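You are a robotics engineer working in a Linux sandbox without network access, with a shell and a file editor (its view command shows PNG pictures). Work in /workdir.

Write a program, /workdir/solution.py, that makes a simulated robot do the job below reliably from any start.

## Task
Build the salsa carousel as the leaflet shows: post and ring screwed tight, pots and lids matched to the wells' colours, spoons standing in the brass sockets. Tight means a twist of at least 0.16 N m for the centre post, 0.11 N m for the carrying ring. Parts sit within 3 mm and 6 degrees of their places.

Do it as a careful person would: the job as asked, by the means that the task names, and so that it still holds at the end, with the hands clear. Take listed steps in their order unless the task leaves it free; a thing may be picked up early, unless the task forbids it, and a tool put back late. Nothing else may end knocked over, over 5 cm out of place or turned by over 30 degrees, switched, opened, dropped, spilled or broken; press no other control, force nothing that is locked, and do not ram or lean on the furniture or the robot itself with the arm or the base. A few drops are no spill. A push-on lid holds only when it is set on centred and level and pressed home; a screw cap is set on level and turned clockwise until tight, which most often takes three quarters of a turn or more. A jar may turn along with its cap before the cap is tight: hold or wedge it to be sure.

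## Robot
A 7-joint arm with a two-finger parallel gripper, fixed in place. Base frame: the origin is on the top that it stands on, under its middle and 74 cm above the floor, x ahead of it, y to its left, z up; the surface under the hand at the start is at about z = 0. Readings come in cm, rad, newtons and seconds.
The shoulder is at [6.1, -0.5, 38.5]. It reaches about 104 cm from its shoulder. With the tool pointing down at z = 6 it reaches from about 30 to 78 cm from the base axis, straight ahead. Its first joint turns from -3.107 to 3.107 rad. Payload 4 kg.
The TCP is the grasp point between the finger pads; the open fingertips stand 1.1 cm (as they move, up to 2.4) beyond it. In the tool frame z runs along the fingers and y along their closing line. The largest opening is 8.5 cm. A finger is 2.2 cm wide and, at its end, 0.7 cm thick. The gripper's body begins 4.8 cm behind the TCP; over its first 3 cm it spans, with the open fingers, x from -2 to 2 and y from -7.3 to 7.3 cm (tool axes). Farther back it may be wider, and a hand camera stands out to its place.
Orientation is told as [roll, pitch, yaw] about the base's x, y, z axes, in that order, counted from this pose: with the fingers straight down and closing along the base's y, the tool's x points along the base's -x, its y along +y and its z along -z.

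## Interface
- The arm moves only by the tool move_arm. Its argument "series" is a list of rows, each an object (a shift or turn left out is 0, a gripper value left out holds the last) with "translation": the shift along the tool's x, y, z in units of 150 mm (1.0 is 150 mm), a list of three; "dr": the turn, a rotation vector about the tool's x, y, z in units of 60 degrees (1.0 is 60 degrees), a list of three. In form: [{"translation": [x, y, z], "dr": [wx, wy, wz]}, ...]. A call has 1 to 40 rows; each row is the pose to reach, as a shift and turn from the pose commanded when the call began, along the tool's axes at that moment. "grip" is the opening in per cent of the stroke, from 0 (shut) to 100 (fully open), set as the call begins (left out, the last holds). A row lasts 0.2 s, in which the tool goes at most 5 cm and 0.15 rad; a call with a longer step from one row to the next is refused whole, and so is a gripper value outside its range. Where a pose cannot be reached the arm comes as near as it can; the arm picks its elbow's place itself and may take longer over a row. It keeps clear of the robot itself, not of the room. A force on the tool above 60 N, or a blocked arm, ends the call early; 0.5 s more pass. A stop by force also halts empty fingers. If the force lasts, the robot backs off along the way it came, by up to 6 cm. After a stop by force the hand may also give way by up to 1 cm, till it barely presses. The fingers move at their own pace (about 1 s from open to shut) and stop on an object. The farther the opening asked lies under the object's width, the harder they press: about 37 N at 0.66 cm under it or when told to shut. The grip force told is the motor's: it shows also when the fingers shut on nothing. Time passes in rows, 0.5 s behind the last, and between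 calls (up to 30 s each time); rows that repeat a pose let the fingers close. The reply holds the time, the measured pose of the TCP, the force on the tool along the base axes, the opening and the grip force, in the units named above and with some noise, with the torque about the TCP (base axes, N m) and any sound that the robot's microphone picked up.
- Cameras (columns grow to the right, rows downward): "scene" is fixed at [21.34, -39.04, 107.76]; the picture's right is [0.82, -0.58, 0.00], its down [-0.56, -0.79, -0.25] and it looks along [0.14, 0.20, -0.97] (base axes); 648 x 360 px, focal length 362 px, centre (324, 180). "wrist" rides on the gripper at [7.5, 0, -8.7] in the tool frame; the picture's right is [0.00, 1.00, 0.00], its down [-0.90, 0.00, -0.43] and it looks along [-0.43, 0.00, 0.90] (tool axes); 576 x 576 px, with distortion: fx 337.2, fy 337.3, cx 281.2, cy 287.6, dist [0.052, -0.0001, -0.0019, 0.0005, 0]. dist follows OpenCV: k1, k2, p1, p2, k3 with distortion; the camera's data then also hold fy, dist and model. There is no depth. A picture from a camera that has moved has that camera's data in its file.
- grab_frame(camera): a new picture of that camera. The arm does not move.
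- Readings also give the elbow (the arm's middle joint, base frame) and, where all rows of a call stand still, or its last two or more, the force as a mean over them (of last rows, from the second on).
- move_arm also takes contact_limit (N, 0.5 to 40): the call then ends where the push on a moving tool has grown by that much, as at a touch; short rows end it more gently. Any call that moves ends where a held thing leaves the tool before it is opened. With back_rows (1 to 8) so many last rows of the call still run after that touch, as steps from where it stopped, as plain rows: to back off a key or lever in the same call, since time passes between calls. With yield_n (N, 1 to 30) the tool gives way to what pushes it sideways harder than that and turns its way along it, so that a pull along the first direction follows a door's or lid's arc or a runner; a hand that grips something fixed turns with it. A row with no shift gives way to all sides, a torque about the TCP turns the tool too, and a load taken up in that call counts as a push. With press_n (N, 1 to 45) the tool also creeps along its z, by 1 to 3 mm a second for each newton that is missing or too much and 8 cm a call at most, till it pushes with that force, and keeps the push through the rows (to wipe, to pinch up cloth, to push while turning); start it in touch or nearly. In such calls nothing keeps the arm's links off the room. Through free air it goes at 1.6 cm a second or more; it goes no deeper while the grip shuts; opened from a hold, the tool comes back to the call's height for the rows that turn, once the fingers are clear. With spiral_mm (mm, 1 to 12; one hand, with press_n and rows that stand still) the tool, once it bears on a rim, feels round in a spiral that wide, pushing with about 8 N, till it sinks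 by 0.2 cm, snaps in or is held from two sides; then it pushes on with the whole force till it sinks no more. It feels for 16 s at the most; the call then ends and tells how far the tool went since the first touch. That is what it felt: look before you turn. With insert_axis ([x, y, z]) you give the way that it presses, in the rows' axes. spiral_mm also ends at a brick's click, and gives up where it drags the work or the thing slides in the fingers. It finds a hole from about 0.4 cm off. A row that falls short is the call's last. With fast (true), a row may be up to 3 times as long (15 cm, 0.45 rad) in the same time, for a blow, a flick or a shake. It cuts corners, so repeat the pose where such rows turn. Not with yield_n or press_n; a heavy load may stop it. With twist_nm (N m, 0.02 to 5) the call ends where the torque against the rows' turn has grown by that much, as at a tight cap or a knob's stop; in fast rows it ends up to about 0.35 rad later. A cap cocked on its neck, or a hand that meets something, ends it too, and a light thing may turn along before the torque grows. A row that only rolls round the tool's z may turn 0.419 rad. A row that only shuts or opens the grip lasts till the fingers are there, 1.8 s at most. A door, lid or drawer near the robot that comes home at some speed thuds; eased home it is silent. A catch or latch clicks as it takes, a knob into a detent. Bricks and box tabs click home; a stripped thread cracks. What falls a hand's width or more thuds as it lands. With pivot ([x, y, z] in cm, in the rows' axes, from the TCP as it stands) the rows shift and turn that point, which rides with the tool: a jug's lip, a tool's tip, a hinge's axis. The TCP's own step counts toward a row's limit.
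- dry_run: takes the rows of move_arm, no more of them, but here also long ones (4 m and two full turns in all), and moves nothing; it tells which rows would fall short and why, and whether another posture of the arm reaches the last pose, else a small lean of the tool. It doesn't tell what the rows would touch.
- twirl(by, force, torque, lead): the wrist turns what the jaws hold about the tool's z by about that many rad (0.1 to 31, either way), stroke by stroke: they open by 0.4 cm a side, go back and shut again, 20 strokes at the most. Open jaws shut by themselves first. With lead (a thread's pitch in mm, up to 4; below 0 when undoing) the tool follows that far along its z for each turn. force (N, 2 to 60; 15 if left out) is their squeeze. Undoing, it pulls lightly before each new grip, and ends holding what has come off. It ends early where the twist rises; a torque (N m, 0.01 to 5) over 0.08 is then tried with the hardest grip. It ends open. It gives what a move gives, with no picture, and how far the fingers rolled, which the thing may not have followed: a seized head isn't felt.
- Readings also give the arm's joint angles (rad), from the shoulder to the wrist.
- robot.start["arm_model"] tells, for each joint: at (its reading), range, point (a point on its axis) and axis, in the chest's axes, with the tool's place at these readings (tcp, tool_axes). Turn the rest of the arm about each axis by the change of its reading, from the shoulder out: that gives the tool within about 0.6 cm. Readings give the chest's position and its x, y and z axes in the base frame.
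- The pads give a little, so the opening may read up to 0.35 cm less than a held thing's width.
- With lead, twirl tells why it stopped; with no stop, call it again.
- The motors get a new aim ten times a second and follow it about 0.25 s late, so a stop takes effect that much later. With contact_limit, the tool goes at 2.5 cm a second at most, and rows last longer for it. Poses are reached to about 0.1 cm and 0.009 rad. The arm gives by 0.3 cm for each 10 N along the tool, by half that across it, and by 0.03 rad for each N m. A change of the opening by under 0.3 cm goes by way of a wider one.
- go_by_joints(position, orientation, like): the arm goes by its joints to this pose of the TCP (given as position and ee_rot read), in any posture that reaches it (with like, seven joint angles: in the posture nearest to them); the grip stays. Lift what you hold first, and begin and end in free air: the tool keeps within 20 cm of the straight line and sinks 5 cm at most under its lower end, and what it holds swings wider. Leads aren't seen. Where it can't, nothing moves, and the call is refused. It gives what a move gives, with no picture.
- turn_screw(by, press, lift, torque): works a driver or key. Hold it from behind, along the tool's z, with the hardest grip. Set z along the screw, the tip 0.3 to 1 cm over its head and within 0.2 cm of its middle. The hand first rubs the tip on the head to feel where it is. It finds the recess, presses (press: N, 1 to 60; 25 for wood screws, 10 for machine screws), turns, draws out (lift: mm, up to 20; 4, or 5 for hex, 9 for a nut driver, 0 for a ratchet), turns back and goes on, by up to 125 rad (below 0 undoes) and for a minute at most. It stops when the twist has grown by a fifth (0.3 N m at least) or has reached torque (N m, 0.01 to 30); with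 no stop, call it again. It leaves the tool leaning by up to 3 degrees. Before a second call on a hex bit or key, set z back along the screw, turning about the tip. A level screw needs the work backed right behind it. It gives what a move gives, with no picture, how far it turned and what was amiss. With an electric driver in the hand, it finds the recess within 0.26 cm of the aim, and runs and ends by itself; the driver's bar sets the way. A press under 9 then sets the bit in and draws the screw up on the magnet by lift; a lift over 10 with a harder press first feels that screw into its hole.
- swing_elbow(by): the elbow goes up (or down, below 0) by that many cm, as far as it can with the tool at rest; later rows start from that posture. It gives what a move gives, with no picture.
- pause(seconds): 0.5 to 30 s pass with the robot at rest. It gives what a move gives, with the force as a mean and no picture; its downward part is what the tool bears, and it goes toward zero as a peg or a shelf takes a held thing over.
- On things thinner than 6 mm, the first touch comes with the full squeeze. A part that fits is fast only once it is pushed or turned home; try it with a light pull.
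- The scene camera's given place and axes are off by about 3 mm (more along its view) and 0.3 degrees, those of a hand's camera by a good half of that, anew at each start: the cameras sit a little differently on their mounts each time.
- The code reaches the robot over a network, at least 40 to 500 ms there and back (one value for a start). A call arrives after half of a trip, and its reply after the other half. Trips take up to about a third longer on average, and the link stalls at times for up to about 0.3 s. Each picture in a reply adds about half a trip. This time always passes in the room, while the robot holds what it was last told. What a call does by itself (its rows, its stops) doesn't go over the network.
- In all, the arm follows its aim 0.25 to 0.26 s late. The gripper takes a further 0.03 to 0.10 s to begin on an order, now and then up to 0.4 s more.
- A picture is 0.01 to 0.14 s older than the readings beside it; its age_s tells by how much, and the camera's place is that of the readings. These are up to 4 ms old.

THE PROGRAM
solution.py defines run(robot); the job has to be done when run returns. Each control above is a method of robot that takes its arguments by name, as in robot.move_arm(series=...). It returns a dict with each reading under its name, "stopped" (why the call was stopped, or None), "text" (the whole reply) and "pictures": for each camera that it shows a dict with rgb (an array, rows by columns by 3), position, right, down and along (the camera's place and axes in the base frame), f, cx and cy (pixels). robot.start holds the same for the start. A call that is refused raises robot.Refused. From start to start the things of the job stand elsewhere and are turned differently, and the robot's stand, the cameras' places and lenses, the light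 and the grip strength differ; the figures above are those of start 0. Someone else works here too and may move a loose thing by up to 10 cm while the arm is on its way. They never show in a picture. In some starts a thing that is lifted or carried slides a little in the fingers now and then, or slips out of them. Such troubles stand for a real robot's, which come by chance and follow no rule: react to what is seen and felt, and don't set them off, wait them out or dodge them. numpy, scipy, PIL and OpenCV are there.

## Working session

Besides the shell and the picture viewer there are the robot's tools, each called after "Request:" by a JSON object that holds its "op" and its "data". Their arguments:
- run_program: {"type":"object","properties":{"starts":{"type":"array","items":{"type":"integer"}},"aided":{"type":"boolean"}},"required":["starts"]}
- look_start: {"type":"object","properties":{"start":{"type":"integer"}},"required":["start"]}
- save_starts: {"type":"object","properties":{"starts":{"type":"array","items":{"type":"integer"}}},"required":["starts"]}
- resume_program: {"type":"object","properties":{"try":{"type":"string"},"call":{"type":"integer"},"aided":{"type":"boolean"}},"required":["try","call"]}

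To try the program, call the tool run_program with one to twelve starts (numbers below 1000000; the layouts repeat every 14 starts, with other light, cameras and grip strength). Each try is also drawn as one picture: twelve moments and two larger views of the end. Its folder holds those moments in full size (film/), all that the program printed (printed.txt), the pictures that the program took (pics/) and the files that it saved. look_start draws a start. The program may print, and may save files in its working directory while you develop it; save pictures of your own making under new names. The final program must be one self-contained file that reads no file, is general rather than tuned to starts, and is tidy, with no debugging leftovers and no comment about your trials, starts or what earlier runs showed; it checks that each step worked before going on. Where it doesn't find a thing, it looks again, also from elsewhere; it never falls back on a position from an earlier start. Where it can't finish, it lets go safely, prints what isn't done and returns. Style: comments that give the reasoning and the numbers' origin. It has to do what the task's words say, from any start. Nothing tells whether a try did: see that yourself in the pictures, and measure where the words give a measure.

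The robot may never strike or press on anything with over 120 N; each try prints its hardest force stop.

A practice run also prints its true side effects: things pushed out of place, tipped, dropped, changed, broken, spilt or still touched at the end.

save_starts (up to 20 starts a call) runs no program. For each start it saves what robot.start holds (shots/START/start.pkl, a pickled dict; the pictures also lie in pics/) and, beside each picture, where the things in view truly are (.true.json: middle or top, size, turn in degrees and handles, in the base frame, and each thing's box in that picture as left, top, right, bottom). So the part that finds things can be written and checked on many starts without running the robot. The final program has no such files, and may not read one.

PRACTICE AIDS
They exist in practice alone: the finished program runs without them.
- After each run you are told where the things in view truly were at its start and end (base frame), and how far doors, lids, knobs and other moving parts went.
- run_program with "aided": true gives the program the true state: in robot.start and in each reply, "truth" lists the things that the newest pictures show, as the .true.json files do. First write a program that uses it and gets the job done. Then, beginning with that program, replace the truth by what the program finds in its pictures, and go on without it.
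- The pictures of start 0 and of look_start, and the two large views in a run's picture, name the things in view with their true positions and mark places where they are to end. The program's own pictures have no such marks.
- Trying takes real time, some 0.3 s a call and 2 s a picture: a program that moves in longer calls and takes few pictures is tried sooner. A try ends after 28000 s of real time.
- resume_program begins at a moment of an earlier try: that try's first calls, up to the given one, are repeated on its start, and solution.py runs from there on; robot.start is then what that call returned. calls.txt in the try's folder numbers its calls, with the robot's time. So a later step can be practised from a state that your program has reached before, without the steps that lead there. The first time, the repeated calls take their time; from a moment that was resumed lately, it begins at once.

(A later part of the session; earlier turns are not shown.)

```bash
cd /workdir; cp -r src dev/src_v5; cat src/a_base.py src/h_arm.py
```

```text
import collections
import copy
import functools
import itertools
import math

import cv2
import numpy as np
from scipy.spatial.transform import Rotation
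from scipy.stats import qmc

PI = np.pi
UP = np.array([0.0, 0.0, 1.0])
TOOL_DOWN = np.diag([-1.0, 1.0, -1.0])  # the tool's axes at roll = pitch = yaw = 0


# ---------------------------------------------------------------- poses

def rot(vector):
    x, y, z = vector
    angle = max(math.sqrt(x * x + y * y + z * z), 1e-12)
    skew = np.array([[0, -z, y], [z, 0, -x], [-y, x, 0]]) / angle
    return np.eye(3) + math.sin(angle) * skew + (1 - math.cos(angle)) * skew @ skew


def rotvec(matrix):
    return Rotation.from_matrix(matrix).as_rotvec()


def rot_z(angle):
    return rot([0.0, 0.0, angle])


def wrap(angle):
    return (angle + PI) % (2 * PI) - PI


def unit(vector):
    return vector / np.maximum(np.linalg.norm(vector, axis=-1, keepdims=True), 1e-12)


def heading(vector):
    return np.arctan2(vector[1], vector[0])


def level(angle):
    return np.array([np.cos(angle), np.sin(angle), 0.0])


def swing(way):
    """The shortest turn from straight down to that direction, as a rotation vector."""
    x, y, z = way
    return np.array([y, -x, 0]) * math.atan2(math.hypot(x, y), -z) / max(math.hypot(x, y), 1e-12)


class Pose:
    """A place p and axes R. a * b chains poses, a(points) maps points, a + v shifts in the base frame."""

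    def __init__(self, p=(0, 0, 0), R=np.eye(3)):
        self.p, self.R = np.array(p, float), np.array(R, float)

    def __mul__(self, other):
        return Pose(self(other.p), self.R @ other.R)

    def __add__(self, shift):
        return Pose(self.p + shift, self.R)

    def __call__(self, points):
        return np.asarray(points, float) @ self.R.T + self.p

    def inv(self):
        return Pose(-self.R.T @ self.p, self.R.T)

    def nudged(self, twist):
        """Shifted by twist[:3] along its own axes and turned by twist[3:] about them."""
        return self * Pose(twist[:3], rot(twist[3:]))

    def toward(self, other, share):
        return Pose(self.p + share * (other.p - self.p), self.R @ rot(share * rotvec(self.R.T @ other.R)))

    def distance(self, other):
        return np.linalg.norm(other.p - self.p)

    def angle(self, other):
        return np.arccos(np.clip((np.sum(self.R * other.R) - 1) / 2, -1, 1))

    @property
    def yaw(self):
        return heading(self.R[:, 0])

    @property
    def tilt(self):
        return np.arccos(np.clip(self.R[2, 2], -1, 1))


def upright(x, y, z=0.0, yaw=0.0):
    return Pose((x, y, z), rot_z(yaw))


def spin(angle):
    return Pose(R=rot_z(angle))


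def flat(point):
    return point * (1, 1, 0)


def best(options):
    """The option whose first item, its worth, is highest."""
    return max(options, key=lambda option: option[0])



# ---------------------------------------------------------------- the arm

# From the arm's model: its first axis, the shoulder, the links' lengths, and the wrist in the tool's axes.
BASE_AXIS, SHOULDER = np.array([6.0, 0.0, 0.0]), np.array([6.1, -0.5, 38.5])
UPPER_ARM, FOREARM, WRIST = 42.08, 31.44, np.array([0.0, 0.0, -30.95])
MAST = np.array([-5.4, 17.2, 0.0])  # a tube stands here on the robot's plate, too tall to pass over
LAST_BEARING = 1.7                  # up to here the arm stays in front of the mast
STROKE = 8.5
FAR_LEAN = 0.42  # up to this lean of the hand, the wrist's middle joint stays well within its range


class Trouble(Exception):
    """Something has not worked; the text says what."""


class Missing(Trouble):
    """A thing has been looked for in vain all over the table."""


def bearing(point):
    return heading(point - BASE_AXIS)


def backed(tool, distance):
    return tool * Pose(-distance * UP)


def wrist_angles(pose):
    """The tool's lean and its twist, both counted from the bearing of the TCP. The last joint is at twist - pi."""
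    axes = rot_z(-bearing(pose.p)) @ pose.R
    lean = swing(axes[:, 2])
    return lean, heading((rot(-lean) @ axes @ TOOL_DOWN)[:, 0]) % (2 * PI)


def mast_gap(pose):
    """The room between the mast (2.7 cm in radius) and the arm's links, the camera and the knuckles (5 cm each)."""
    links = np.linspace(BASE_AXIS, pose(WRIST), 12)
    points = np.vstack([links, pose([(6, 0, -10), (0, 2.5, -6), (0, -2.5, -6)])])
    return np.linalg.norm(flat(points - MAST), axis=1).min() - 7.7


def ease(pose):
    """How far from its limits the arm is at this pose, in cm or sixths of a rad; below 0 it should not go there.

    The elbow's range keeps the wrist 25.2 to 72.8 cm from the shoulder. The wrist's joints end at 3.05, 2.04 and
    3.05 rad and need some to spare, since the elbow's swivel adds to them.
    """
    reach = pose(WRIST) - SHOULDER
    span, twist = np.linalg.norm(reach), wrist_angles(pose)[1]
    spare = [twist - 0.5, 2 * PI - 0.5 - twist]
    if pose.tilt < PI - FAR_LEAN:
        # A hand that leans far can bend the wrist to its end, or flip it over: work out its joints, elbow up.
        inner = np.arccos(np.clip((span ** 2 + FOREARM ** 2 - UPPER_ARM ** 2) / (2 * span * FOREARM), -1, 1))
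        axes = (rot_z(heading(reach)) @ rot([0, np.arccos(reach[2] / span) + inner, 0])).T @ pose.R
        roll, bend, last = heading(axes[:, 2]), np.arccos(np.clip(axes[2, 2], -1, 1)), heading(axes[2])
        spare += [2.0 - abs(roll), bend - 0.3, 1.9 - bend, 2.6 - abs(last)]
    return min(span - 25.7, 72 - span, 6 * min(spare), mast_gap(pose))


def lengths(path, step, turn):
    """The way gone at each pose of a path, counted in steps of so many cm or turns of so many rad."""
    return np.cumsum([0] + [max(a.distance(b) / step, a.angle(b) / turn, 1e-6) for a, b in zip(path, path[1:])])


def legs(path, step):
    """Cuts a path into the rows of calls that start and end gently and turn by less than half a turn each."""
    gone = lengths(path, step, 0.14)
    calls = int(gone[-1] / 20) + 1
    t = np.linspace(0, 1, int(1.25 * gone[-1] / calls) + 2)[1:]
    for call in range(calls):
        places = np.interp((call + (t + t * t * (3 - 2 * t)) / 2) * gone[-1] / calls, gone, range(len(path)))
        before = np.minimum(places.astype(int), len(path) - 2)
        yield [path[k].toward(path[k + 1], place - k) for k, place in zip(before, places)]


class Arm:
    """Keeps track of the commanded pose (aim), from which the rows count, and of the measured one (pose)."""

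    def __init__(self, robot):
        self.robot = robot
        self.load, self.load_width = None, 0.0  # the part in the fingers
        self.mount, self.stuck = np.zeros(6), False
        self.read(robot.start)
        self.aim = self.pose
        self.camera = self.pose.inv() * camera_of(robot.start['pictures']['wrist'])

    def read(self, reply):
        self.reply, self.width, self.joints = reply, reply['gripper_width'], reply['joint angles']
        self.pose = Pose(reply['position'], Rotation.from_euler('xyz', reply['ee_rot']).as_matrix() @ TOOL_DOWN)

    def call(self, control, **arguments):
        try:
            self.read(getattr(self.robot, control)(**arguments))
        except self.robot.Refused as refusal:
            raise Trouble('the robot refused a move: %s' % refusal) from refusal

    def look(self):
        picture = self.robot.grab_frame(camera='wrist')['pictures']['wrist']
        self.pose = camera_of(picture) * self.camera.inv()
        return View(picture, self.pose, self.width, self.mount)

    def rows(self, poses, touching=False, **options):
        """One call through the poses; tells whether it ran to its end."""
        start, steps = self.aim, [self.aim.inv() * pose for pose in poses]
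        series = [{'translation': (step.p / 15).tolist(), 'dr': (rotvec(step.R) * 3 / PI).tolist()} for step in steps]
        self.call('move_arm', series=series, **options)
        self.aim, stop = poses[-1], self.reply['stopped'] or ''
        miss = self.pose.p - self.aim.p
        short = 'out of reach' in self.reply['text'] or np.linalg.norm(miss) > 0.8 or self.pose.angle(self.aim) > 0.1
        if "row's line" in stop:
            way = unit(self.aim.p - start.p)
            self.aim = self.aim + way * (miss @ way)
        elif stop or short:
            self.aim = self.pose
        elif 'press_n' in options:
            self.aim = self.aim + self.aim.R[:, 2] * (miss @ self.aim.R[:, 2])
        elif not touching:
            # In free air the arm scatters about its aim, so a part of each miss is the book-keeping's own error.
            self.aim = self.aim.toward(self.pose, 0.3)
        self.check_load()
        return not (stop or short)

    def check_load(self):
        if self.load and self.width < self.load_width - 0.25:
            self.call('pause', seconds=1.0)  # empty fingers take that long to meet
            self.load_width = self.width
            if self.width < 0.15:
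                self.load.lose()
                self.load = None
                raise Trouble('it slipped out of the fingers')

    def line(self, goal, step=3.0, **options):
        return all(self.rows(leg, **options) for leg in legs([self.aim, goal], step))

    def shift(self, way, **options):
        return self.line(self.aim + way, **options)

    def rise_to(self, height):
        if self.aim.p[2] < height - 0.1:
            self.shift((height - self.aim.p[2]) * UP)

    def settle(self, goal):
        """Goes to goal, and once more if the arm's scatter has left it over 0.6 mm off."""
        for _ in range(2):
            if self.pose.distance(goal) > 0.06 or self.pose.angle(goal) > 0.008:
                self.line(goal)

    def arc(self, goal):
        """A path from the aim to goal round the base, turning the wrist the way that avoids its last joint's end."""
        ends = []
        for pose in self.aim, goal:
            lean, twist = wrist_angles(pose)
            ends.append(np.r_[np.linalg.norm(flat(pose.p - BASE_AXIS)), bearing(pose.p), pose.p[2], twist, lean])
        ends[0][3] += 2 * PI * np.round((self.joints[6] + PI - ends[0][3]) / (2 * PI))
        if min(self.aim.tilt, goal.tilt) < PI - FAR_LEAN - 0.03:  # then it is within its range at few twists
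            ends[1:1] = [np.r_[end[:4], 0, 0, 0] for end in ends]
        steps = np.vstack([np.linspace(a, b, 50 // (len(ends) - 1)) for a, b in zip(ends, ends[1:])])
        path = [Pose(BASE_AXIS + r * level(angle) + z * UP, rot_z(angle) @ rot(lean) @ hand_axes(twist))
                for r, angle, z, twist, *lean in steps]
        return [pose + max(-mast_gap(pose), 0) * unit(flat(pose.p - MAST)) for pose in path]

    def follow(self, path):
        for leg in legs([self.aim] + path, 3.5 if self.load else 4.2):
            if not self.rows(leg) and (self.pose.distance(leg[-1]) > 1.5 or self.pose.angle(leg[-1]) > 0.2):
                self.stuck = True
                raise Trouble('the arm did not get through')

    def raise_elbow(self):
        """The elbow drifts sideways as the hand turns, and that uses up the wrist's range."""
        axis = unit(self.pose(WRIST) - SHOULDER)
        out = np.cross(axis, np.cross(self.reply['elbow'] - SHOULDER, axis))
        sag = np.linalg.norm(out) * np.hypot(*axis[:2]) - out[2]
        if sag > 2.5:
            self.call('swing_elbow', by=float(sag))

    def untangle(self):
        """Brings an arm that is stuck or has flipped its wrist back to the usual posture, high over everything."""
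        if self.stuck or abs(self.joints[4]) > 2.2 or self.joints[5] < -0.3:
            self.rise_to(40)
            self.stuck, angle = False, float(np.clip(bearing(self.aim.p), -1.3, 1.3))
            self.call('go_by_joints', position=(BASE_AXIS + 45 * level(angle) + 40 * UP).tolist(),
                      orientation=[0, 0, wrap(angle + PI)], like=[angle, 0.5, 0, 1.5, 0, 1.1, 0])
            self.aim = self.pose

    def grip(self, width):
        self.rows([self.aim], touching=True, grip=float(np.clip(100 * width / STROKE, 0, 100)))

    def twist(self, readings):
        """The torque about the vertical, as a mean: single readings scatter by 0.025 N m."""
        torques = [self.reply['wrist_torque'][2]]
        while len(torques) < readings:
            self.call('pause', seconds=0.5)
            torques.append(self.reply['wrist_torque'][2])
        return np.mean(torques)


# ---------------------------------------------------------------- the room

PLATE = Box((-8.8, -12.8, 6), (12.5, 22.2, 9.7))  # the robot's mounting plate, which overhangs the table


def clear_of_plate(place, radius):
    """The nearest place from which a thing of that radius can rise past the plate."""
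    while True:
        out = flat(place - np.clip(place, PLATE.middle - PLATE.half, PLATE.middle + PLATE.half))
        if np.linalg.norm(out) > radius + 2:
            return place
        place = place + 0.2 * (unit(out) if out.any() else level(bearing(place)))


class Room:
    """The height of the things with these points, on a grid, widened by each of several gaps."""

    CELL, CORNER, SHAPE = 0.25, np.array([-40.0, -90.0]), (560, 720)
    GAPS = (0.25, 0.5, 0.75, 1.0, 1.5, 2.0)

    def __init__(self, points):
        top = np.zeros(self.SHAPE, np.float32)
        np.maximum.at(top, self.cells(points), points[:, 2])
        self.tops = {gap: cv2.dilate(top, self.disc(gap)) for gap in self.GAPS}
        self.narrowed = cv2.erode(self.tops[0.25], self.disc(0.5))

    def disc(self, radius):
        return cv2.getStructuringElement(cv2.MORPH_ELLIPSE, (2 * int(radius / self.CELL) + 1,) * 2)

    def cells(self, points):
        index = np.clip((points[..., :2] - self.CORNER) / self.CELL, 0, np.array(self.SHAPE) - 1).astype(int)
        return index[..., 0], index[..., 1]

    def rise(self, points, gap=2.0):
        """How far the points have to rise to clear everything within gap of them."""
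        return np.max(self.tops[gap][self.cells(points)] - points[..., 2], -1)

    def gap(self, points):
        """The sideways room round the points, which they also keep on their way down; below 0, how deep they hit."""
        cells = self.cells(points)
        for gap in reversed(self.GAPS):
            rise = np.max(self.tops[gap][cells] - points[:, 2])
            if rise < -0.1:
                return gap
        return min(-rise, 0)

    def resting(self, part, places, axes):
        """Where the part's middle is if it rests at the places: on the table, or on top of what stands there."""
        points = (part.skin - part.middle) @ axes.T
        points = np.vstack([points[points[:, 2].argmin()], thinned(points[points[:, 2] < 0.2], 40)])
        table, under = -points[0, 2], self.cells(places[:, None] + points)
        middles, lower = [(places + table * UP)[self.narrowed[self.cells(places)] == 0]], table
        for ground in self.narrowed, self.tops[0.25]:  # close beside a thing, or on its very rim
            heights = np.max(ground[under] - points[:, 2], 1)
            middles.append((places + np.outer(heights, UP))[(heights > lower + 0.4) & (heights < table + 12)])
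            lower = heights
        return np.vstack(middles)
```

```bash
cd /workdir; cat src/k_handling.py
```

```text
# ---------------------------------------------------------------- taking things and setting them down

PADS = Pose((0, 0, 1.2))  # the middle of the shut fingers' pads, in the tool's axes
LEAN = 1.15               # the most that the hand may lean; the wrist is then still 13 cm over the TCP
PITCHES = np.linspace(-0.8, 0.8, 11)


class Seat(collections.namedtuple('Seat', 'base offset')):
    @property
    def pose(self):
        return self.base.pose * self.offset

    def spun(self):
        return [Seat(self.base, self.offset * spin(k * 2 * PI / ROUND)) for k in range(ROUND)]


class Handling(World):

    def merit(self, room, tool, width):
        """How good a pose of the hand is: room round the fingers first, then ease for the arm. Below 0 it is bad."""
        gap, slack = room.gap(tool(self.hand(width))), ease(tool)
        if tool.tilt < PI - FAR_LEAN:  # it arrives upright, and takes up its lean on the spot
            lean = swing(tool.R[:, 2])
            slack = min(slack, *(ease(Pose(tool.p + 9 * UP, rot(-k / 4 * lean) @ tool.R)) + 0.5 for k in range(5)))
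        return min(gap, 1.5) + 3 * min(gap, 0) + 0.1 * min(slack, 4) + 5 * min(slack, 0)

    def best_seat(self, room, part, seats, grip):
        def worth(seat):
            tool = seat.pose * grip
            # With the camera on the outer side, the seat stays in view below the part.
            outward = flat(tool.p - self.foot.pose.p) @ tool.R[:, 0] / 6 if seat.base.rides_on(self.foot) else 0
            # A screw is set on with the wrist wound back.
            return (self.merit(room, tool, part.girth + 1.0) + 0.4 * outward
                    - 0.03 * abs(wrist_angles(tool)[1] - (5.3 if part.torque else PI)))

        return best((worth(seat), seat) for seat in seats)

    def top_grips(self, part, seats):
        """The grips from above, in the part's axes, each with how well it suits the taking and one of the seats."""
        room = self.room(part)
        for grip in part.grips:
            tools = [part.pose * turn * grip for turn in part.spins()]
            take, tool = best((self.merit(room, tool, part.girth + 1.8) - 0.02 * abs(wrist_angles(tool)[1] - PI), tool)
                              for tool in tools)
            if take > -1.5:
                give = self.best_seat(room, part, seats, grip)[0]
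                worth = min(take, give) + 0.3 * (take + give) - (PI - grip.tilt) - 0.8 * part.end_on(grip.inv())
                yield worth, part.pose.inv() * tool, part.girth

    def righting(self, part, grip, girth):
        """The lean of the hand that sets the part upright, or from its head on its side; None if there is none."""
        slant = np.arctan2(-grip.R[2, 0], -grip.R[2, 2])  # the part's tilt under an upright hand
        for lean in np.clip(-slant, -LEAN, LEAN) * np.linspace(1, 0.5, 16):
            tool = Pose(R=hand_axes(0, lean))
            stood = tool * grip.inv()
            if tool(self.hand(girth))[:, 2].min() > stood(part.skin)[:, 2].min() + 0.3 * abs(lean):
                return tool if stood.tilt < part.steady or part.pose.tilt > 2.7 and stood.tilt < 1.75 else None
        return None

    def side_grips(self, part, pose, room):
        """The grips from all round that the hand can come straight down to, each with its use and its width.

        One that is square across the part and leans toward its top can right it. Others, of no use, only move it.
        """
        own, skin, axis = Room(pose(part.skin)), pose(part.skin), pose.R[:, 2]
        for (rank, height), turn, pitch in itertools.product(enumerate(part.waists), range(16), PITCHES):
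            waist = Pose(pose(height * UP), hand_axes(heading(axis) + turn * PI / 8, pitch))
            x, y, z = waist.inv()(skin).T
            across = y[(np.abs(x) < 1.1) & (z < 1.2)]
            girth, skew = np.ptp(across), abs(axis @ waist.R[:, 1])
            # The fingertips go 1.2 cm past the waist, as far as what lies below lets them.
            tool = waist * Pose((0, across.min() + girth / 2, 1.2 - fingertip(girth)))
            tips = self.hand(girth)[self.hand(girth)[:, 2] > fingertip(girth) - 0.1]
            tool += max(room.rise(tool(tips), 0.25) + 0.15, 0) * UP
            fits = girth < STROKE - 1.4 and own.rise(tool(self.hand(girth + 1.4)), 0.25) < 0
            if fits and tool(tips)[:, 2].min() < waist.p[2] - 0.1:
                grip = pose.inv() * tool
                lean = skew < 0.1 and self.righting(part, grip, girth)
                use = 6 - 3 * min((lean * grip.inv()).tilt, 0.8) + lean.tilt - PI if lean else -3 * skew
                in_view = grip.R[2, 0] < 0  # the camera is on the side of the part's foot
                yield use + in_view - 0.5 * rank - 0.5 * abs(pitch), grip, girth

    def judged(self, room, pose, grips):
        """Those of the side grips that the hand has room for, each with its worth."""
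        for use, grip, girth in grips:
            merit = self.merit(room, pose * grip, girth + 1.2)
            if merit > -1.5:
                yield use + merit + 10 * min(merit - 0.4, 0), grip, girth

    def stays(self, part):
        """Measures the part in a new picture; tells whether it is about as it was thought to be."""
        before = part.pose
        self.confirm(part, [self.look()])
        return part.pose.distance(before) < 0.8 and part.pose.angle(before) < 0.4

    def approach(self, part, grip, back):
        """Brings the open fingers round the part, coming in against back; tells whether the grip still suits it."""
        arm = self.arm
        self.go(part.pose * grip + 7 * back)
        if not self.stays(part):
            return False
        arm.line(part.pose * grip + 3.5 * back)
        arm.line(part.pose * grip, contact_limit=4)
        if arm.pose.distance(part.pose * grip) > 0.5:
            part.lose()
            raise Trouble('the fingers met something')
        # Things get moved while the arm is on its way, so the last word is a picture from between the fingers.
        if not self.stays(part):
            arm.shift(7 * back)
            return False
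        arm.settle(part.pose * grip)
        return True

    def take(self, part, seats=()):
        """Grips a part from above, so that it can go into one of the seats; or else in any way, to put it down."""
        arm = self.arm
        for _ in range(3):
            room = self.room(part)
            grips = list(self.top_grips(part, seats) if seats
                         else self.judged(room, part.pose, part.handles or self.side_grips(part, part.pose, room)))
            if not grips:
                part.lose()
                raise Trouble('there is no room for the hand')
            _, grip, girth = best(grips)
            arm.grip(girth + (1.8 if seats else 1.2))
            if self.approach(part, grip, -part.pose.R @ grip.R[:, 2] if seats else UP):
                break
        else:
            raise Trouble('it keeps changing its place')
        arm.grip(0)
        if not (girth - 0.35 if seats else 0.3) < arm.width < girth + 0.35:
            part.lose()
            raise Trouble('the fingers did not close on it as they should')
        # The pads centre and align the part across themselves; along them the hand's small miss stays in the grip.
        miss = arm.pose.inv() * part.pose * grip
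        part.base, part.offset = arm, Pose(miss.p * (1, 0, 1), rot(rotvec(miss.R) * (0, 1, 0))) * grip.inv()
        arm.load, arm.load_width = part, arm.width

    def lift(self, part):
        self.arm.shift((3.2 if part in self.spoons else 0.8) * UP, step=1.0)
        out = clear_of_plate(part.pose.p, part.radius) - part.pose.p
        if out.any() and not self.arm.shift(out, contact_limit=8):
            raise Trouble('it does not come out from under the plate')

    def measure_held(self, part, view, doubt=False):
        """Finds how the part sits in the fingers; tells whether it has slid along the pads or swung between them."""
        views, before = [view.from_hand()], part.offset
        if part.end_on(before):
            return False

        def worth(found):
            return found.support - 1 / np.sqrt(found.count + 1)  # few edges are easily matched by chance

        def slid(x, z, pitch):
            start = PADS * Pose((x, 0, z), rot([0, pitch, 0])) * PADS.inv() * before
            return fit(views, part.bodies, start, (0.5, 0.12, 0.6, 0, 0.12, 0), PADS)

        # One view tells depth poorly, so a wide search has to be clearly better than the grip as it was made.
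        found = fit(views, part.bodies, before, (0.08, 0.08, 0.08, 0, 0.012, 0), PADS)
        if found.support < 0.75 and part is self.turntable:  # the hub's facets twist it as the fingers shut
            before = max(found, fit_any_turn(views, part, before, ()), key=worth).pose
            found = fit(views, part.bodies, before, (0.08, 0.08, 0.08, 0, 0.012, 0), PADS)
        if found.support < 0.7 or doubt:
            wide = slid(0, 0, 0)
            if wide.support < 0.75:
                starts = itertools.product((0, -0.8, 0.8), (0, 1, 2, 3), (0, -0.22, 0.22, -0.44, 0.44))
                wide = max(itertools.starmap(slid, starts), key=worth)
            if worth(wide) > worth(found) + (0.03 if doubt else 0.1):
                found = wide
        part.offset = found.pose if found.support > 0.5 else before
        return part.offset.distance(before) > 0.35 or part.offset.angle(before) > 0.05

    def set_in(self, part, seats):
        """Carries the held part over the handiest of the seats, lines it up by sight, and lowers it in."""
        arm, doubt = self.arm, False
        seat = self.best_seat(self.room(), part, seats, part.offset.inv())[1]

        def tool(height):
            return seat.pose * part.offset.inv() + (part.travel + height) * UP

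        for _ in range(5):
            view = self.look(tool(part.depth + 3))
            slid = self.measure_held(part, view, doubt)
            if slid and part.torque:
                raise Trouble('it has slid in the fingers')  # it has to turn about the hand's own axis
            if part is not self.turntable:  # that one hides the foot
                self.confirm(seat.base, [view])
            if slid and (arm.aim.distance(tool(part.depth + 3)) > 0.8 or arm.aim.angle(tool(0)) > 0.1):
                seat = self.best_seat(self.room(), part, seats, part.offset.inv())[1]
                continue
            if arm.line(tool(part.depth + 0.5), contact_limit=5):
                arm.settle(tool(part.depth + 0.5))
                if self.lower(part, tool(0).p[2]):
                    return seat
            arm.shift((tool(part.depth + 3).p[2] - arm.aim.p[2]) * UP, step=1.0)
            if doubt:
                break
            doubt = True
        raise Trouble('it does not go into its seat')

    def lower(self, part, home):
        """Lowers till touch, and feels for the opening if that is on a rim; tells whether the hand got to home."""
        arm, above = self.arm, self.arm.aim
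        for attempt in range(4):
            if arm.shift((home - 0.7 - arm.aim.p[2]) * UP, step=0.5, contact_limit=5, touching=True):
                return False
            high = arm.pose.p[2] - home
            if high < min(part.depth / 2, 0.45) or high > part.depth + 0.4 or attempt == 3:
                break
            if above.tilt < PI - FAR_LEAN:  # held from the side, it would swing away under a steady push
                arm.line(above)
                arm.settle(above + 0.18 * level(attempt * 2 * PI / 3))
            else:
                arm.rows([arm.aim] * 2, press_n=8, spiral_mm=3, insert_axis=(-UP @ arm.aim.R).tolist())
                arm.aim = arm.pose
        return -0.5 < high < part.depth / 2

    def back_off(self):
        self.arm.grip(self.arm.width + 1.0)
        self.arm.line(backed(self.arm.aim, 6))

    def let_go(self, part, pose, base=None):
        self.arm.load = None
        part.put(pose, base)
        self.back_off()

    def clear_spots(self, room, part):
        """A choice of the places on the table that are least crowded, and off where the turntable is to be."""
        places = np.array([place for place in grid(BASE_AXIS, 66, 1.0) if self.overhang(place) < -2])
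        footprint = np.vstack([circle(r, 0, 36) for r in np.linspace(0.5, part.size, 8)])
        crowd = np.sum(room.tops[1.5][room.cells(places[:, None] + footprint)] > 0, 1)
        if self.foot.pose and part is not self.turntable:
            crowd += np.linalg.norm(places - self.foot.pose.p, axis=1) < self.turntable.radius + part.size + 2
            crowd += (places - self.foot.pose.p) @ self.leaflet.pose.R[:, 0] < -8  # the plate and mast are there
        return thinned(places[crowd == crowd.min()], 60)

    def spoon_holes(self):
        """The empty sockets and holes of the block."""
        seats = [Seat(self.turntable, upright(*socket[:2], 1.4)) for socket in SOCKETS]
        seats += [Seat(self.block, upright(*hole[:2], 0.6)) for hole in HOLES]
        taken = [spoon.pose for spoon in self.spoons if spoon.pose and spoon is not self.arm.load]
        return [seat for seat in seats if seat.base.pose and all(seat.pose.distance(pose) > 1.5 for pose in taken)]

    def stances(self, room, part, attitude):
        """Where the hand can set the part down at this attitude, each with a worth that takes in the next grip."""
        rest = attitude * part.offset
        drop = -flat(rest(part.middle)) - rest(part.skin)[:, 2].min() * UP
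        grips = [(0, part.grips[0], part.girth + 0.6)]
        if rest.tilt > part.steady + 0.05:
            grips = sorted(self.side_grips(part, rest + drop, Room(np.zeros((1, 3)))), key=lambda grip: -grip[0])[:6]
        for spot, turn in itertools.product(self.clear_spots(room, part), range(16)):
            tool = upright(*spot, turn * PI / 8) * (attitude + drop)
            now = min(self.merit(room, pose, self.arm.width + 1.0) for pose in (tool + 0.5 * UP, backed(tool, 6)))
            later = [worth for worth, _, _ in self.judged(room, tool * part.offset, grips if now > 0 else ())]
            yield 3 * now + max(later, default=-20) - max(grips[0][0], 0) - 0.03 * tool.distance(self.arm.aim), tool

    def put_down(self, part):
        """Sets the held part down: upright if the hand can lean that far, else so that a next grip can right it."""
        arm = self.arm
        self.measure_held(part, self.look())
        room, grip = self.room(), part.offset.inv()
        righted = self.righting(part, grip, arm.width)
        if righted and part in self.spoons:  # it would hardly stand by itself
            seats, righted = [seat for hole in self.spoon_holes() for seat in hole.spun()], None
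            try:
                if self.best_seat(room, part, seats, grip)[0] > 0:
                    seat = self.set_in(part, seats)
                    return self.let_go(part, seat.pose, seat.base)
            except Trouble:  # if it is still in the hand, it goes on the table after all, for a fresh grip
                if not arm.load:
                    raise
        options = list(self.stances(room, part, Pose(R=arm.aim.R)))
        options += [(worth + 8, tool) for worth, tool in (self.stances(room, part, righted) if righted else ())]
        self.go(best(options)[1] + 3 * UP)
        arm.shift(-4.5 * UP, step=0.5, contact_limit=4, touching=True)
        self.let_go(part, part.pose)
        part.lose()  # it may have rolled or toppled
```

```bash
cd /workdir; cat src/m_job.py src/z_dev.py
```

```text
# ---------------------------------------------------------------- building the carousel

class Job(Handling):

    def __init__(self, robot):
        super().__init__(robot)
        # The leaflet's order, with each part's seat. It shows the spoons with their hollows outward.
        self.seat = {part: Seat(self.foot, upright(0, 0, z))
                     for part, z in ((self.bearing, 1.8), (self.turntable, 2.8), (self.post, 6.5), (self.ring, 15.0))}
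        self.seat.update((pot, Seat(self.turntable, upright(*well[:2], 0.8))) for pot, well in zip(self.pots, WELLS))
        self.seat.update((lid, Seat(pot, upright(0, 0, 4.6))) for lid, pot in zip(self.lids, self.pots))
        self.seat.update((spoon, Seat(self.turntable, upright(*socket[:2], 1.4, heading(socket))))
                         for spoon, socket in zip(self.spoons, SOCKETS))
        self.undone = list(self.seat)

    def seats(self, part):
        """The part's seat at the turns that it may take; the turntable at those that leave the rest in easy reach."""
        if part in self.spoons:
            return [self.seat[part]]
        seats = self.seat[part].spun()
        return sorted(seats, key=lambda seat: -self.ease_later(seat.pose))[:4] if part is self.turntable else seats

    def ease_later(self, table):
        worst = [max(ease(table * Pose(well + 5.5 * UP, hand_axes(heading(well) + PI + turn, -0.2)))
                     for turn in (-0.5, 0, 0.5)) for well in WELLS]
        for spoon, turn in itertools.product(self.spoons, (0, PI)):
            worst.append(max(min(ease(spoon.pose * spin(turn) * grip), ease(table * self.seat[spoon].offset * grip))
                             for grip in spoon.grips[::3]))
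        return min(worst)

    # Screwing

    def turn(self, part, angle, **options):
        """Turns the held part about its axis; below 0 is clockwise, which tightens."""
        arm, count = self.arm, int(abs(angle) / 0.13) + 1
        axis = Pose(arm.aim(part.offset.p))
        return arm.rows([axis * spin(angle * (k + 1) / count) * axis.inv() * arm.aim for k in range(count)],
                        touching=True, **options)

    def stroke(self, part):
        """Turns as far as the wrist goes, pressing lightly; tells how far, and whether the part still runs free."""
        before = self.arm.pose
        # Running free takes under 0.05 N m.
        free = self.turn(part, -np.clip(self.arm.joints[6] + 2.5, 0.3, 2.6), press_n=4.5, twist_nm=0.08)
        return self.arm.pose.angle(before), free

    def wind_back(self, part):
        """Opens, turns the hand back (by half a turn for the flat ring) and grips again on the spindle's axis."""
        arm = self.arm
        arm.grip(2 * part.radius + 1.3)
        arm.raise_elbow()
        turn = 2.5 - arm.joints[6] if part.alike == ROUND else PI
        start = Pose(flat(self.foot.pose.p) + arm.aim.p[2] * UP, hand_axes(arm.aim.yaw + PI))
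        arm.settle(start)
        for shares in np.linspace(0, 1, 17)[1:].reshape(2, -1):
            arm.rows([Pose(start.p, rot_z(share * turn) @ start.R) for share in shares])
        arm.settle(Pose(start.p, rot_z(turn) @ start.R))
        arm.grip(0)
        part.offset = Pose(part.offset.p * UP, part.offset.R)

    def tighten(self, part):
        """Turns on in small steps till the twist is 30 % over the task's; tells whether it came tight."""
        twists = []
        for _ in range(20):
            self.turn(part, -0.04)
            twists.append(self.arm.twist(4))
            if len(twists) > 1 and np.mean(twists[-2:]) > 1.3 * part.torque:
                return True
            if len(twists) > 4 and np.mean(twists[-2:]) < 0.04:
                return False
        return np.mean(twists[-5:]) > 1.1 * part.torque  # a weak grip slips before that

    def start_thread(self, part):
        turned, free = self.stroke(part)
        if not free:
            self.turn(part, min(turned + 0.3, 2.9))
            raise Trouble('it went on crooked')

    def screw(self, part):
        """Screws the held part down and tight. Both threads take about four turns."""
        free = True
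        for _ in range(30):
            if self.arm.joints[6] < -1.7:
                self.wind_back(part)
            if free:
                free = self.stroke(part)[1]
            elif self.tighten(part):
                return
            else:
                free = True
        raise Trouble('it does not come tight')

    # Checking

    def misfit(self, part, pose):
        """How far a pose is from the part's seat, as a share of the 3 mm and 6 degrees that the task allows."""
        off = self.seat[part].pose.inv() * pose
        gauge = np.minimum(part.middle, 3.5)  # a spoon may lean in its socket, so it is judged lower down
        turn = off.angle(Pose()) if part in self.spoons else off.tilt
        return max(np.linalg.norm(off(gauge) - gauge) / 0.3, turn / np.radians(6))

    def seated(self, part, views):
        others = self.others(part)
        pose = fit_any_turn(views, part, part.pose, others).pose if part in self.spoons else part.pose
        found = fit_freely(views, part, pose, others)
        if len(views) > 1:
            found = self.fit_level(views, part, pose, found)
        return found.support > 0.55 and self.misfit(part, found.pose) < 1

    def verify(self, part):
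        """Checks a part that has just been let go; one view tells depth poorly, so in doubt from all round."""
        views = [self.look()]
        self.confirm(self.foot, views)
        if not self.seated(part, views):
            views = self.look_round(part.pose(part.middle), max(24, part.pose.p[2] + 14))
            self.confirm(self.foot, views)
            if not self.seated(part, views):
                part.lose()
                raise Trouble('it is not in its seat')

    def inspect(self):
        """A last look from all round. The bearing and the pots are covered now, but they set their covers' places."""
        views = self.look_round(self.foot.pose.p + 9 * UP, 27)
        self.confirm(self.foot, views)
        self.undone = [part for part in self.seat
                       if part not in [self.bearing] + self.pots and not self.seated(part, views)]
        for part in reversed(self.undone):
            part.lose()

    # The steps

    def find_lost(self):
        for part in self.kit:
            if part.offset is None:
                # A part that sits down in a seat rests on nothing that the search knows of.
                kind = next((kind for kind in (self.pots, self.lids) if part in kind), [part])
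                seats = self.spoon_holes() if part in self.spoons else [self.seat[k] for k in kind if k in self.seat]
                guesses = [seat.pose * spin(turn) for seat in seats if seat.base.pose for turn in (0, PI / 2)]
                self.locate(part, guesses + [part.last] * bool(part.last))

    def set_aside(self, part):
        self.take(part)
        self.lift(part)
        self.put_down(part)
        self.find_lost()

    def make_way(self):
        """Moves aside what stands where the turntable is drawn out to, or where it is to end.

        If its hub is under the plate or behind the mast, it is then dragged out by a socket.
        """
        table = self.turntable
        hemmed_in = not self.in_seat(table) and not any(self.top_grips(table, self.seats(table)))
        forward = hemmed_in * max(MAST[0] + 9 - table.pose.p[0], 0) * level(0)
        yard = clear_of_plate(table.pose.p + forward, table.radius)
        for part in self.small:
            apart = min(np.linalg.norm(flat(part.pose.p - place)) for place in (self.foot.pose.p, yard))
            if part.base is None and apart < table.radius + part.radius + 0.3:
                self.set_aside(part)
        if hemmed_in:
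            self.take(table)
            self.arm.shift(flat(yard - table.pose.p), step=1.0, contact_limit=12)
            self.let_go(table, upright(*table.pose.p[:2], 0, table.pose.yaw))

    def in_seat(self, part):
        """It may have dropped into its seat, or have been left there. What is on its thread must not be lifted."""
        return self.misfit(part, part.pose) < (3 if part.torque else 1)

    def stand_up(self, part):
        """Moves and rights a part till it can be gripped from above."""
        for _ in range(5):
            if self.in_seat(part) or not part.fallen and any(self.top_grips(part, self.seats(part))):
                return
            self.set_aside(part)
        raise Trouble('it does not stay upright')

    def fit_part(self, part):
        if part is self.turntable:
            self.make_way()
        else:
            self.stand_up(part)
        seat, there = self.seat[part], self.in_seat(part)
        if part.torque or not there:
            self.take(part, self.seats(part))
        if not there:
            self.lift(part)
            self.set_in(part, self.seats(part))
            if part.torque:
                self.start_thread(part)
        try:
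            if part.torque:
                self.screw(part)
        finally:
            if part.pose:
                turn = 0 if part in self.spoons else part.pose.yaw - seat.pose.yaw
                self.let_go(part, seat.pose * spin(turn), seat.base)
        self.verify(part)

    def recover(self):
        """Frees the hand, finds what has got lost, and makes sure of the carousel's place."""
        if self.arm.load:
            self.find_lost()  # first, so that nothing is put down on it
            self.put_down(self.arm.load)
        else:
            self.back_off()
        self.find_lost()
        self.confirm(self.foot, [self.look(self.viewpoint(self.foot.pose.p, 24, self.arm.joints[6] + PI))])

    def persist(self, name, action):
        setbacks = 0
        while setbacks < 10:
            try:
                if setbacks:
                    self.recover()
                self.find_lost()
                return action()
            except Trouble as trouble:
                print('%s: %s' % (name, trouble))
                setbacks += 5 if isinstance(trouble, Missing) else 1
        raise Trouble('giving up on the ' + name)

    def build(self):
        self.survey()
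        for _ in range(3):
            while self.undone:
                self.persist(self.undone[0].name, lambda: self.fit_part(self.undone[0]))
                del self.undone[0]
            self.persist('last check', self.inspect)
            if not self.undone:
                return

    def stand_clear(self):
        try:
            if self.arm.load:
                self.put_down(self.arm.load)
        except Trouble:
            self.arm.shift(-self.arm.aim.p[2] * UP, step=0.5, contact_limit=4, touching=True)
            self.arm.load = None
        self.back_off()
        self.arm.rise_to(30)


def run(robot):
    job = Job(robot)
    for action in job.build, job.stand_clear:
        try:
            action()
        except Trouble as trouble:
            print(trouble)
    print('Not done: ' + ', '.join(part.name for part in job.undone) if job.undone else 'The carousel is built.')

# ======== development harness (not in the final program)
import pickle, time, traceback
_log=open('log.txt','w'); _views=[]; _S=dict(n=0,truth=None,job=None,tag='')
def _p(*a): print(*a,file=_log,flush=True)
def _r(x,n=2): return str(np.round(np.asarray(x,float),n).tolist()).replace(' ','')
class _Robot:
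    def __init__(s,r): s._r=r; s.start=r.start; s.Refused=r.Refused
    def __getattr__(s,name):
        f=getattr(s._r,name)
        def g(**kw):
            o=f(**kw); _S['n']+=1
            if name=='grab_frame':
                _S['truth']=o.get('truth'); a=_S['job'].arm; p=dict(o['pictures']['wrist'])
                p['rgb']=cv2.imencode('.png',p['rgb'])[1]
                _views.append((f"{_S['n']}_{_S['tag']}",p,dict({k:v for k,v in a.reply.items() if k not in('pictures','text','arm_model')},truth=_S['truth'],mount=a.mount.copy())))
                _p('  c',_S['n'],'look'); return o
            opts={k:(round(v,1) if isinstance(v,float) else v) for k,v in kw.items() if k!='series'}
            std=('stopped in','mean force','clock','position','ee_rot','ft_force','wrist_torque','gripper_width','grasp_force','joint a','elbow','joints allow','chest')
            ex=' | '.join(l for l in o['text'].split('\n') if not l.startswith(std))
            _p('  c',_S['n'],name[:5],len(kw.get('series',())),opts or '',_r(o['position']),_r(o['ee_rot']),'F',_r(o.get('mean force',o['ft_force']),1),'T',o['wrist_torque'][2],'w',o['gripper_width'],'j',_r(o['joint angles'][2:3]+o['joint angles'][4:],1),'t',o['clock'],('STOP '+o['stopped'][11:110]) if o['stopped'] else '',ex[:200])
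            return o
        return g
print=lambda *a,_o=print,**k:(_p('PRINT',*a),_o(*a)) if 'file' not in k else _o(*a,**k)
_KEY={'foot':'carousel foot','leaflet':'salsa carousel leaflet'}
def _err(part):
    if not _S['truth'] or not part.pose: return ''
    key=_KEY.get(part.name) or ('salsa pot' if part.name.endswith('pot') else 'pot lid' if part.name.endswith('lid') else 'salsa spoon' if part.name[-1].isdigit() else part.name)
    mid=part.pose((0,0,5.4 if key=='salsa spoon' else part.skin[:,2].max()/2))
    T=[t for t in _S['truth'] if t['name']==key]
    if not T: return 'unseen'
    t=min(T,key=lambda t:np.linalg.norm(t['centre']-mid)); e=mid-t['centre']
    y='' if part.alike==ROUND else ' yaw %.1f'%np.degrees(wrap((part.pose.yaw-np.radians(t['yaw'])-{'turntable':PI/2,'salsa spoon':-PI/2}.get(key,0))*part.alike)/part.alike)
    return f"err {_r(e)}{y} tilt {np.degrees(part.pose.tilt):.1f}/{t['tilt']}"+(' BIG' if np.abs(e[:2]).max()>0.25 else '')
_fit=fit; _fits=[]
def fit(*a,**k):
    r=_fit(*a,**k); _fits.append(r); return r
def _fs():
    s=' '.join('%.2f/%d'%(r.support,r.count) for r in (_fits if len(_fits)<4 else [_fits[0],max(_fits,key=lambda r:r.support),_fits[-1]]))+(' (%d fits)'%len(_fits) if len(_fits)>3 else ''); _fits.clear(); return s
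def _wrap(cls,name,after=False):
    f=getattr(cls,name)
    def g(self,*a,**k):
        part=a[0] if a and isinstance(a[0],Part) else None
        if not after:
            _p(name.upper(),part.name if part else ''); _S['tag']=name+'_'+(part.name.replace(' ','') if part else '')
        else: _fits.clear()
        try: r=f(self,*a,**k)
        except Trouble as e:
            if after: _p('  !!',name,repr(e),_fs())
            raise
        if after:
            if name=='confirm' and (part is self.foot or part.rides_on(self.foot) and part not in self.spoons) and self.mounted(): part=self.turntable
            x=''
            if name=='seated': x='misfit %.2f off %s'%(self.misfit(part,_fits[-1].pose),_r((part.pose.inv()*_fits[-1].pose)(part.middle)-part.middle))
            if name=='search': x='worth %.2f'%r[0]+(' at %s tilt %.0f'%(_r(r[1](part.middle)),np.degrees(r[1].tilt)) if r[1] else '')
            _p(' ',name,part.name if part else '',r if isinstance(r,(bool,np.bool_)) else '',_fs(),x,_r(part.pose.p) if part and part.pose else '',_err(part) if part else '',
                     'hand '+_r(part.offset.p)+_r(part.offset.R[:,2],3) if part and part.base is self.arm else '', _r(self.arm.mount,4) if name=='calibrate' else '')
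        return r
    setattr(cls,name,g)
for _n in ('survey','take','lift','set_in','screw','tighten','let_go','locate','verify','put_down','recover','inspect','stand_clear'): _wrap(Job,_n)
for _n in ('confirm','measure_held','find','calibrate','seated','search','locate'): _wrap(Job,_n,True)
_init=Job.__init__
def _i(self,robot): _S['job']=self; _init(self,robot)
Job.__init__=_i
_run=run
def run(robot):
    t=time.time()
    try: globals().get('_experiment',_run)(_Robot(robot))
    except Exception: traceback.print_exc(); _p(traceback.format_exc())
    finally:
        pickle.dump(_views,open('views.pkl','wb')); print('calls',_S['n'],'pics',len(_views),'real %.0f cpu %.0f'%(time.time()-t,time.process_time()))
```

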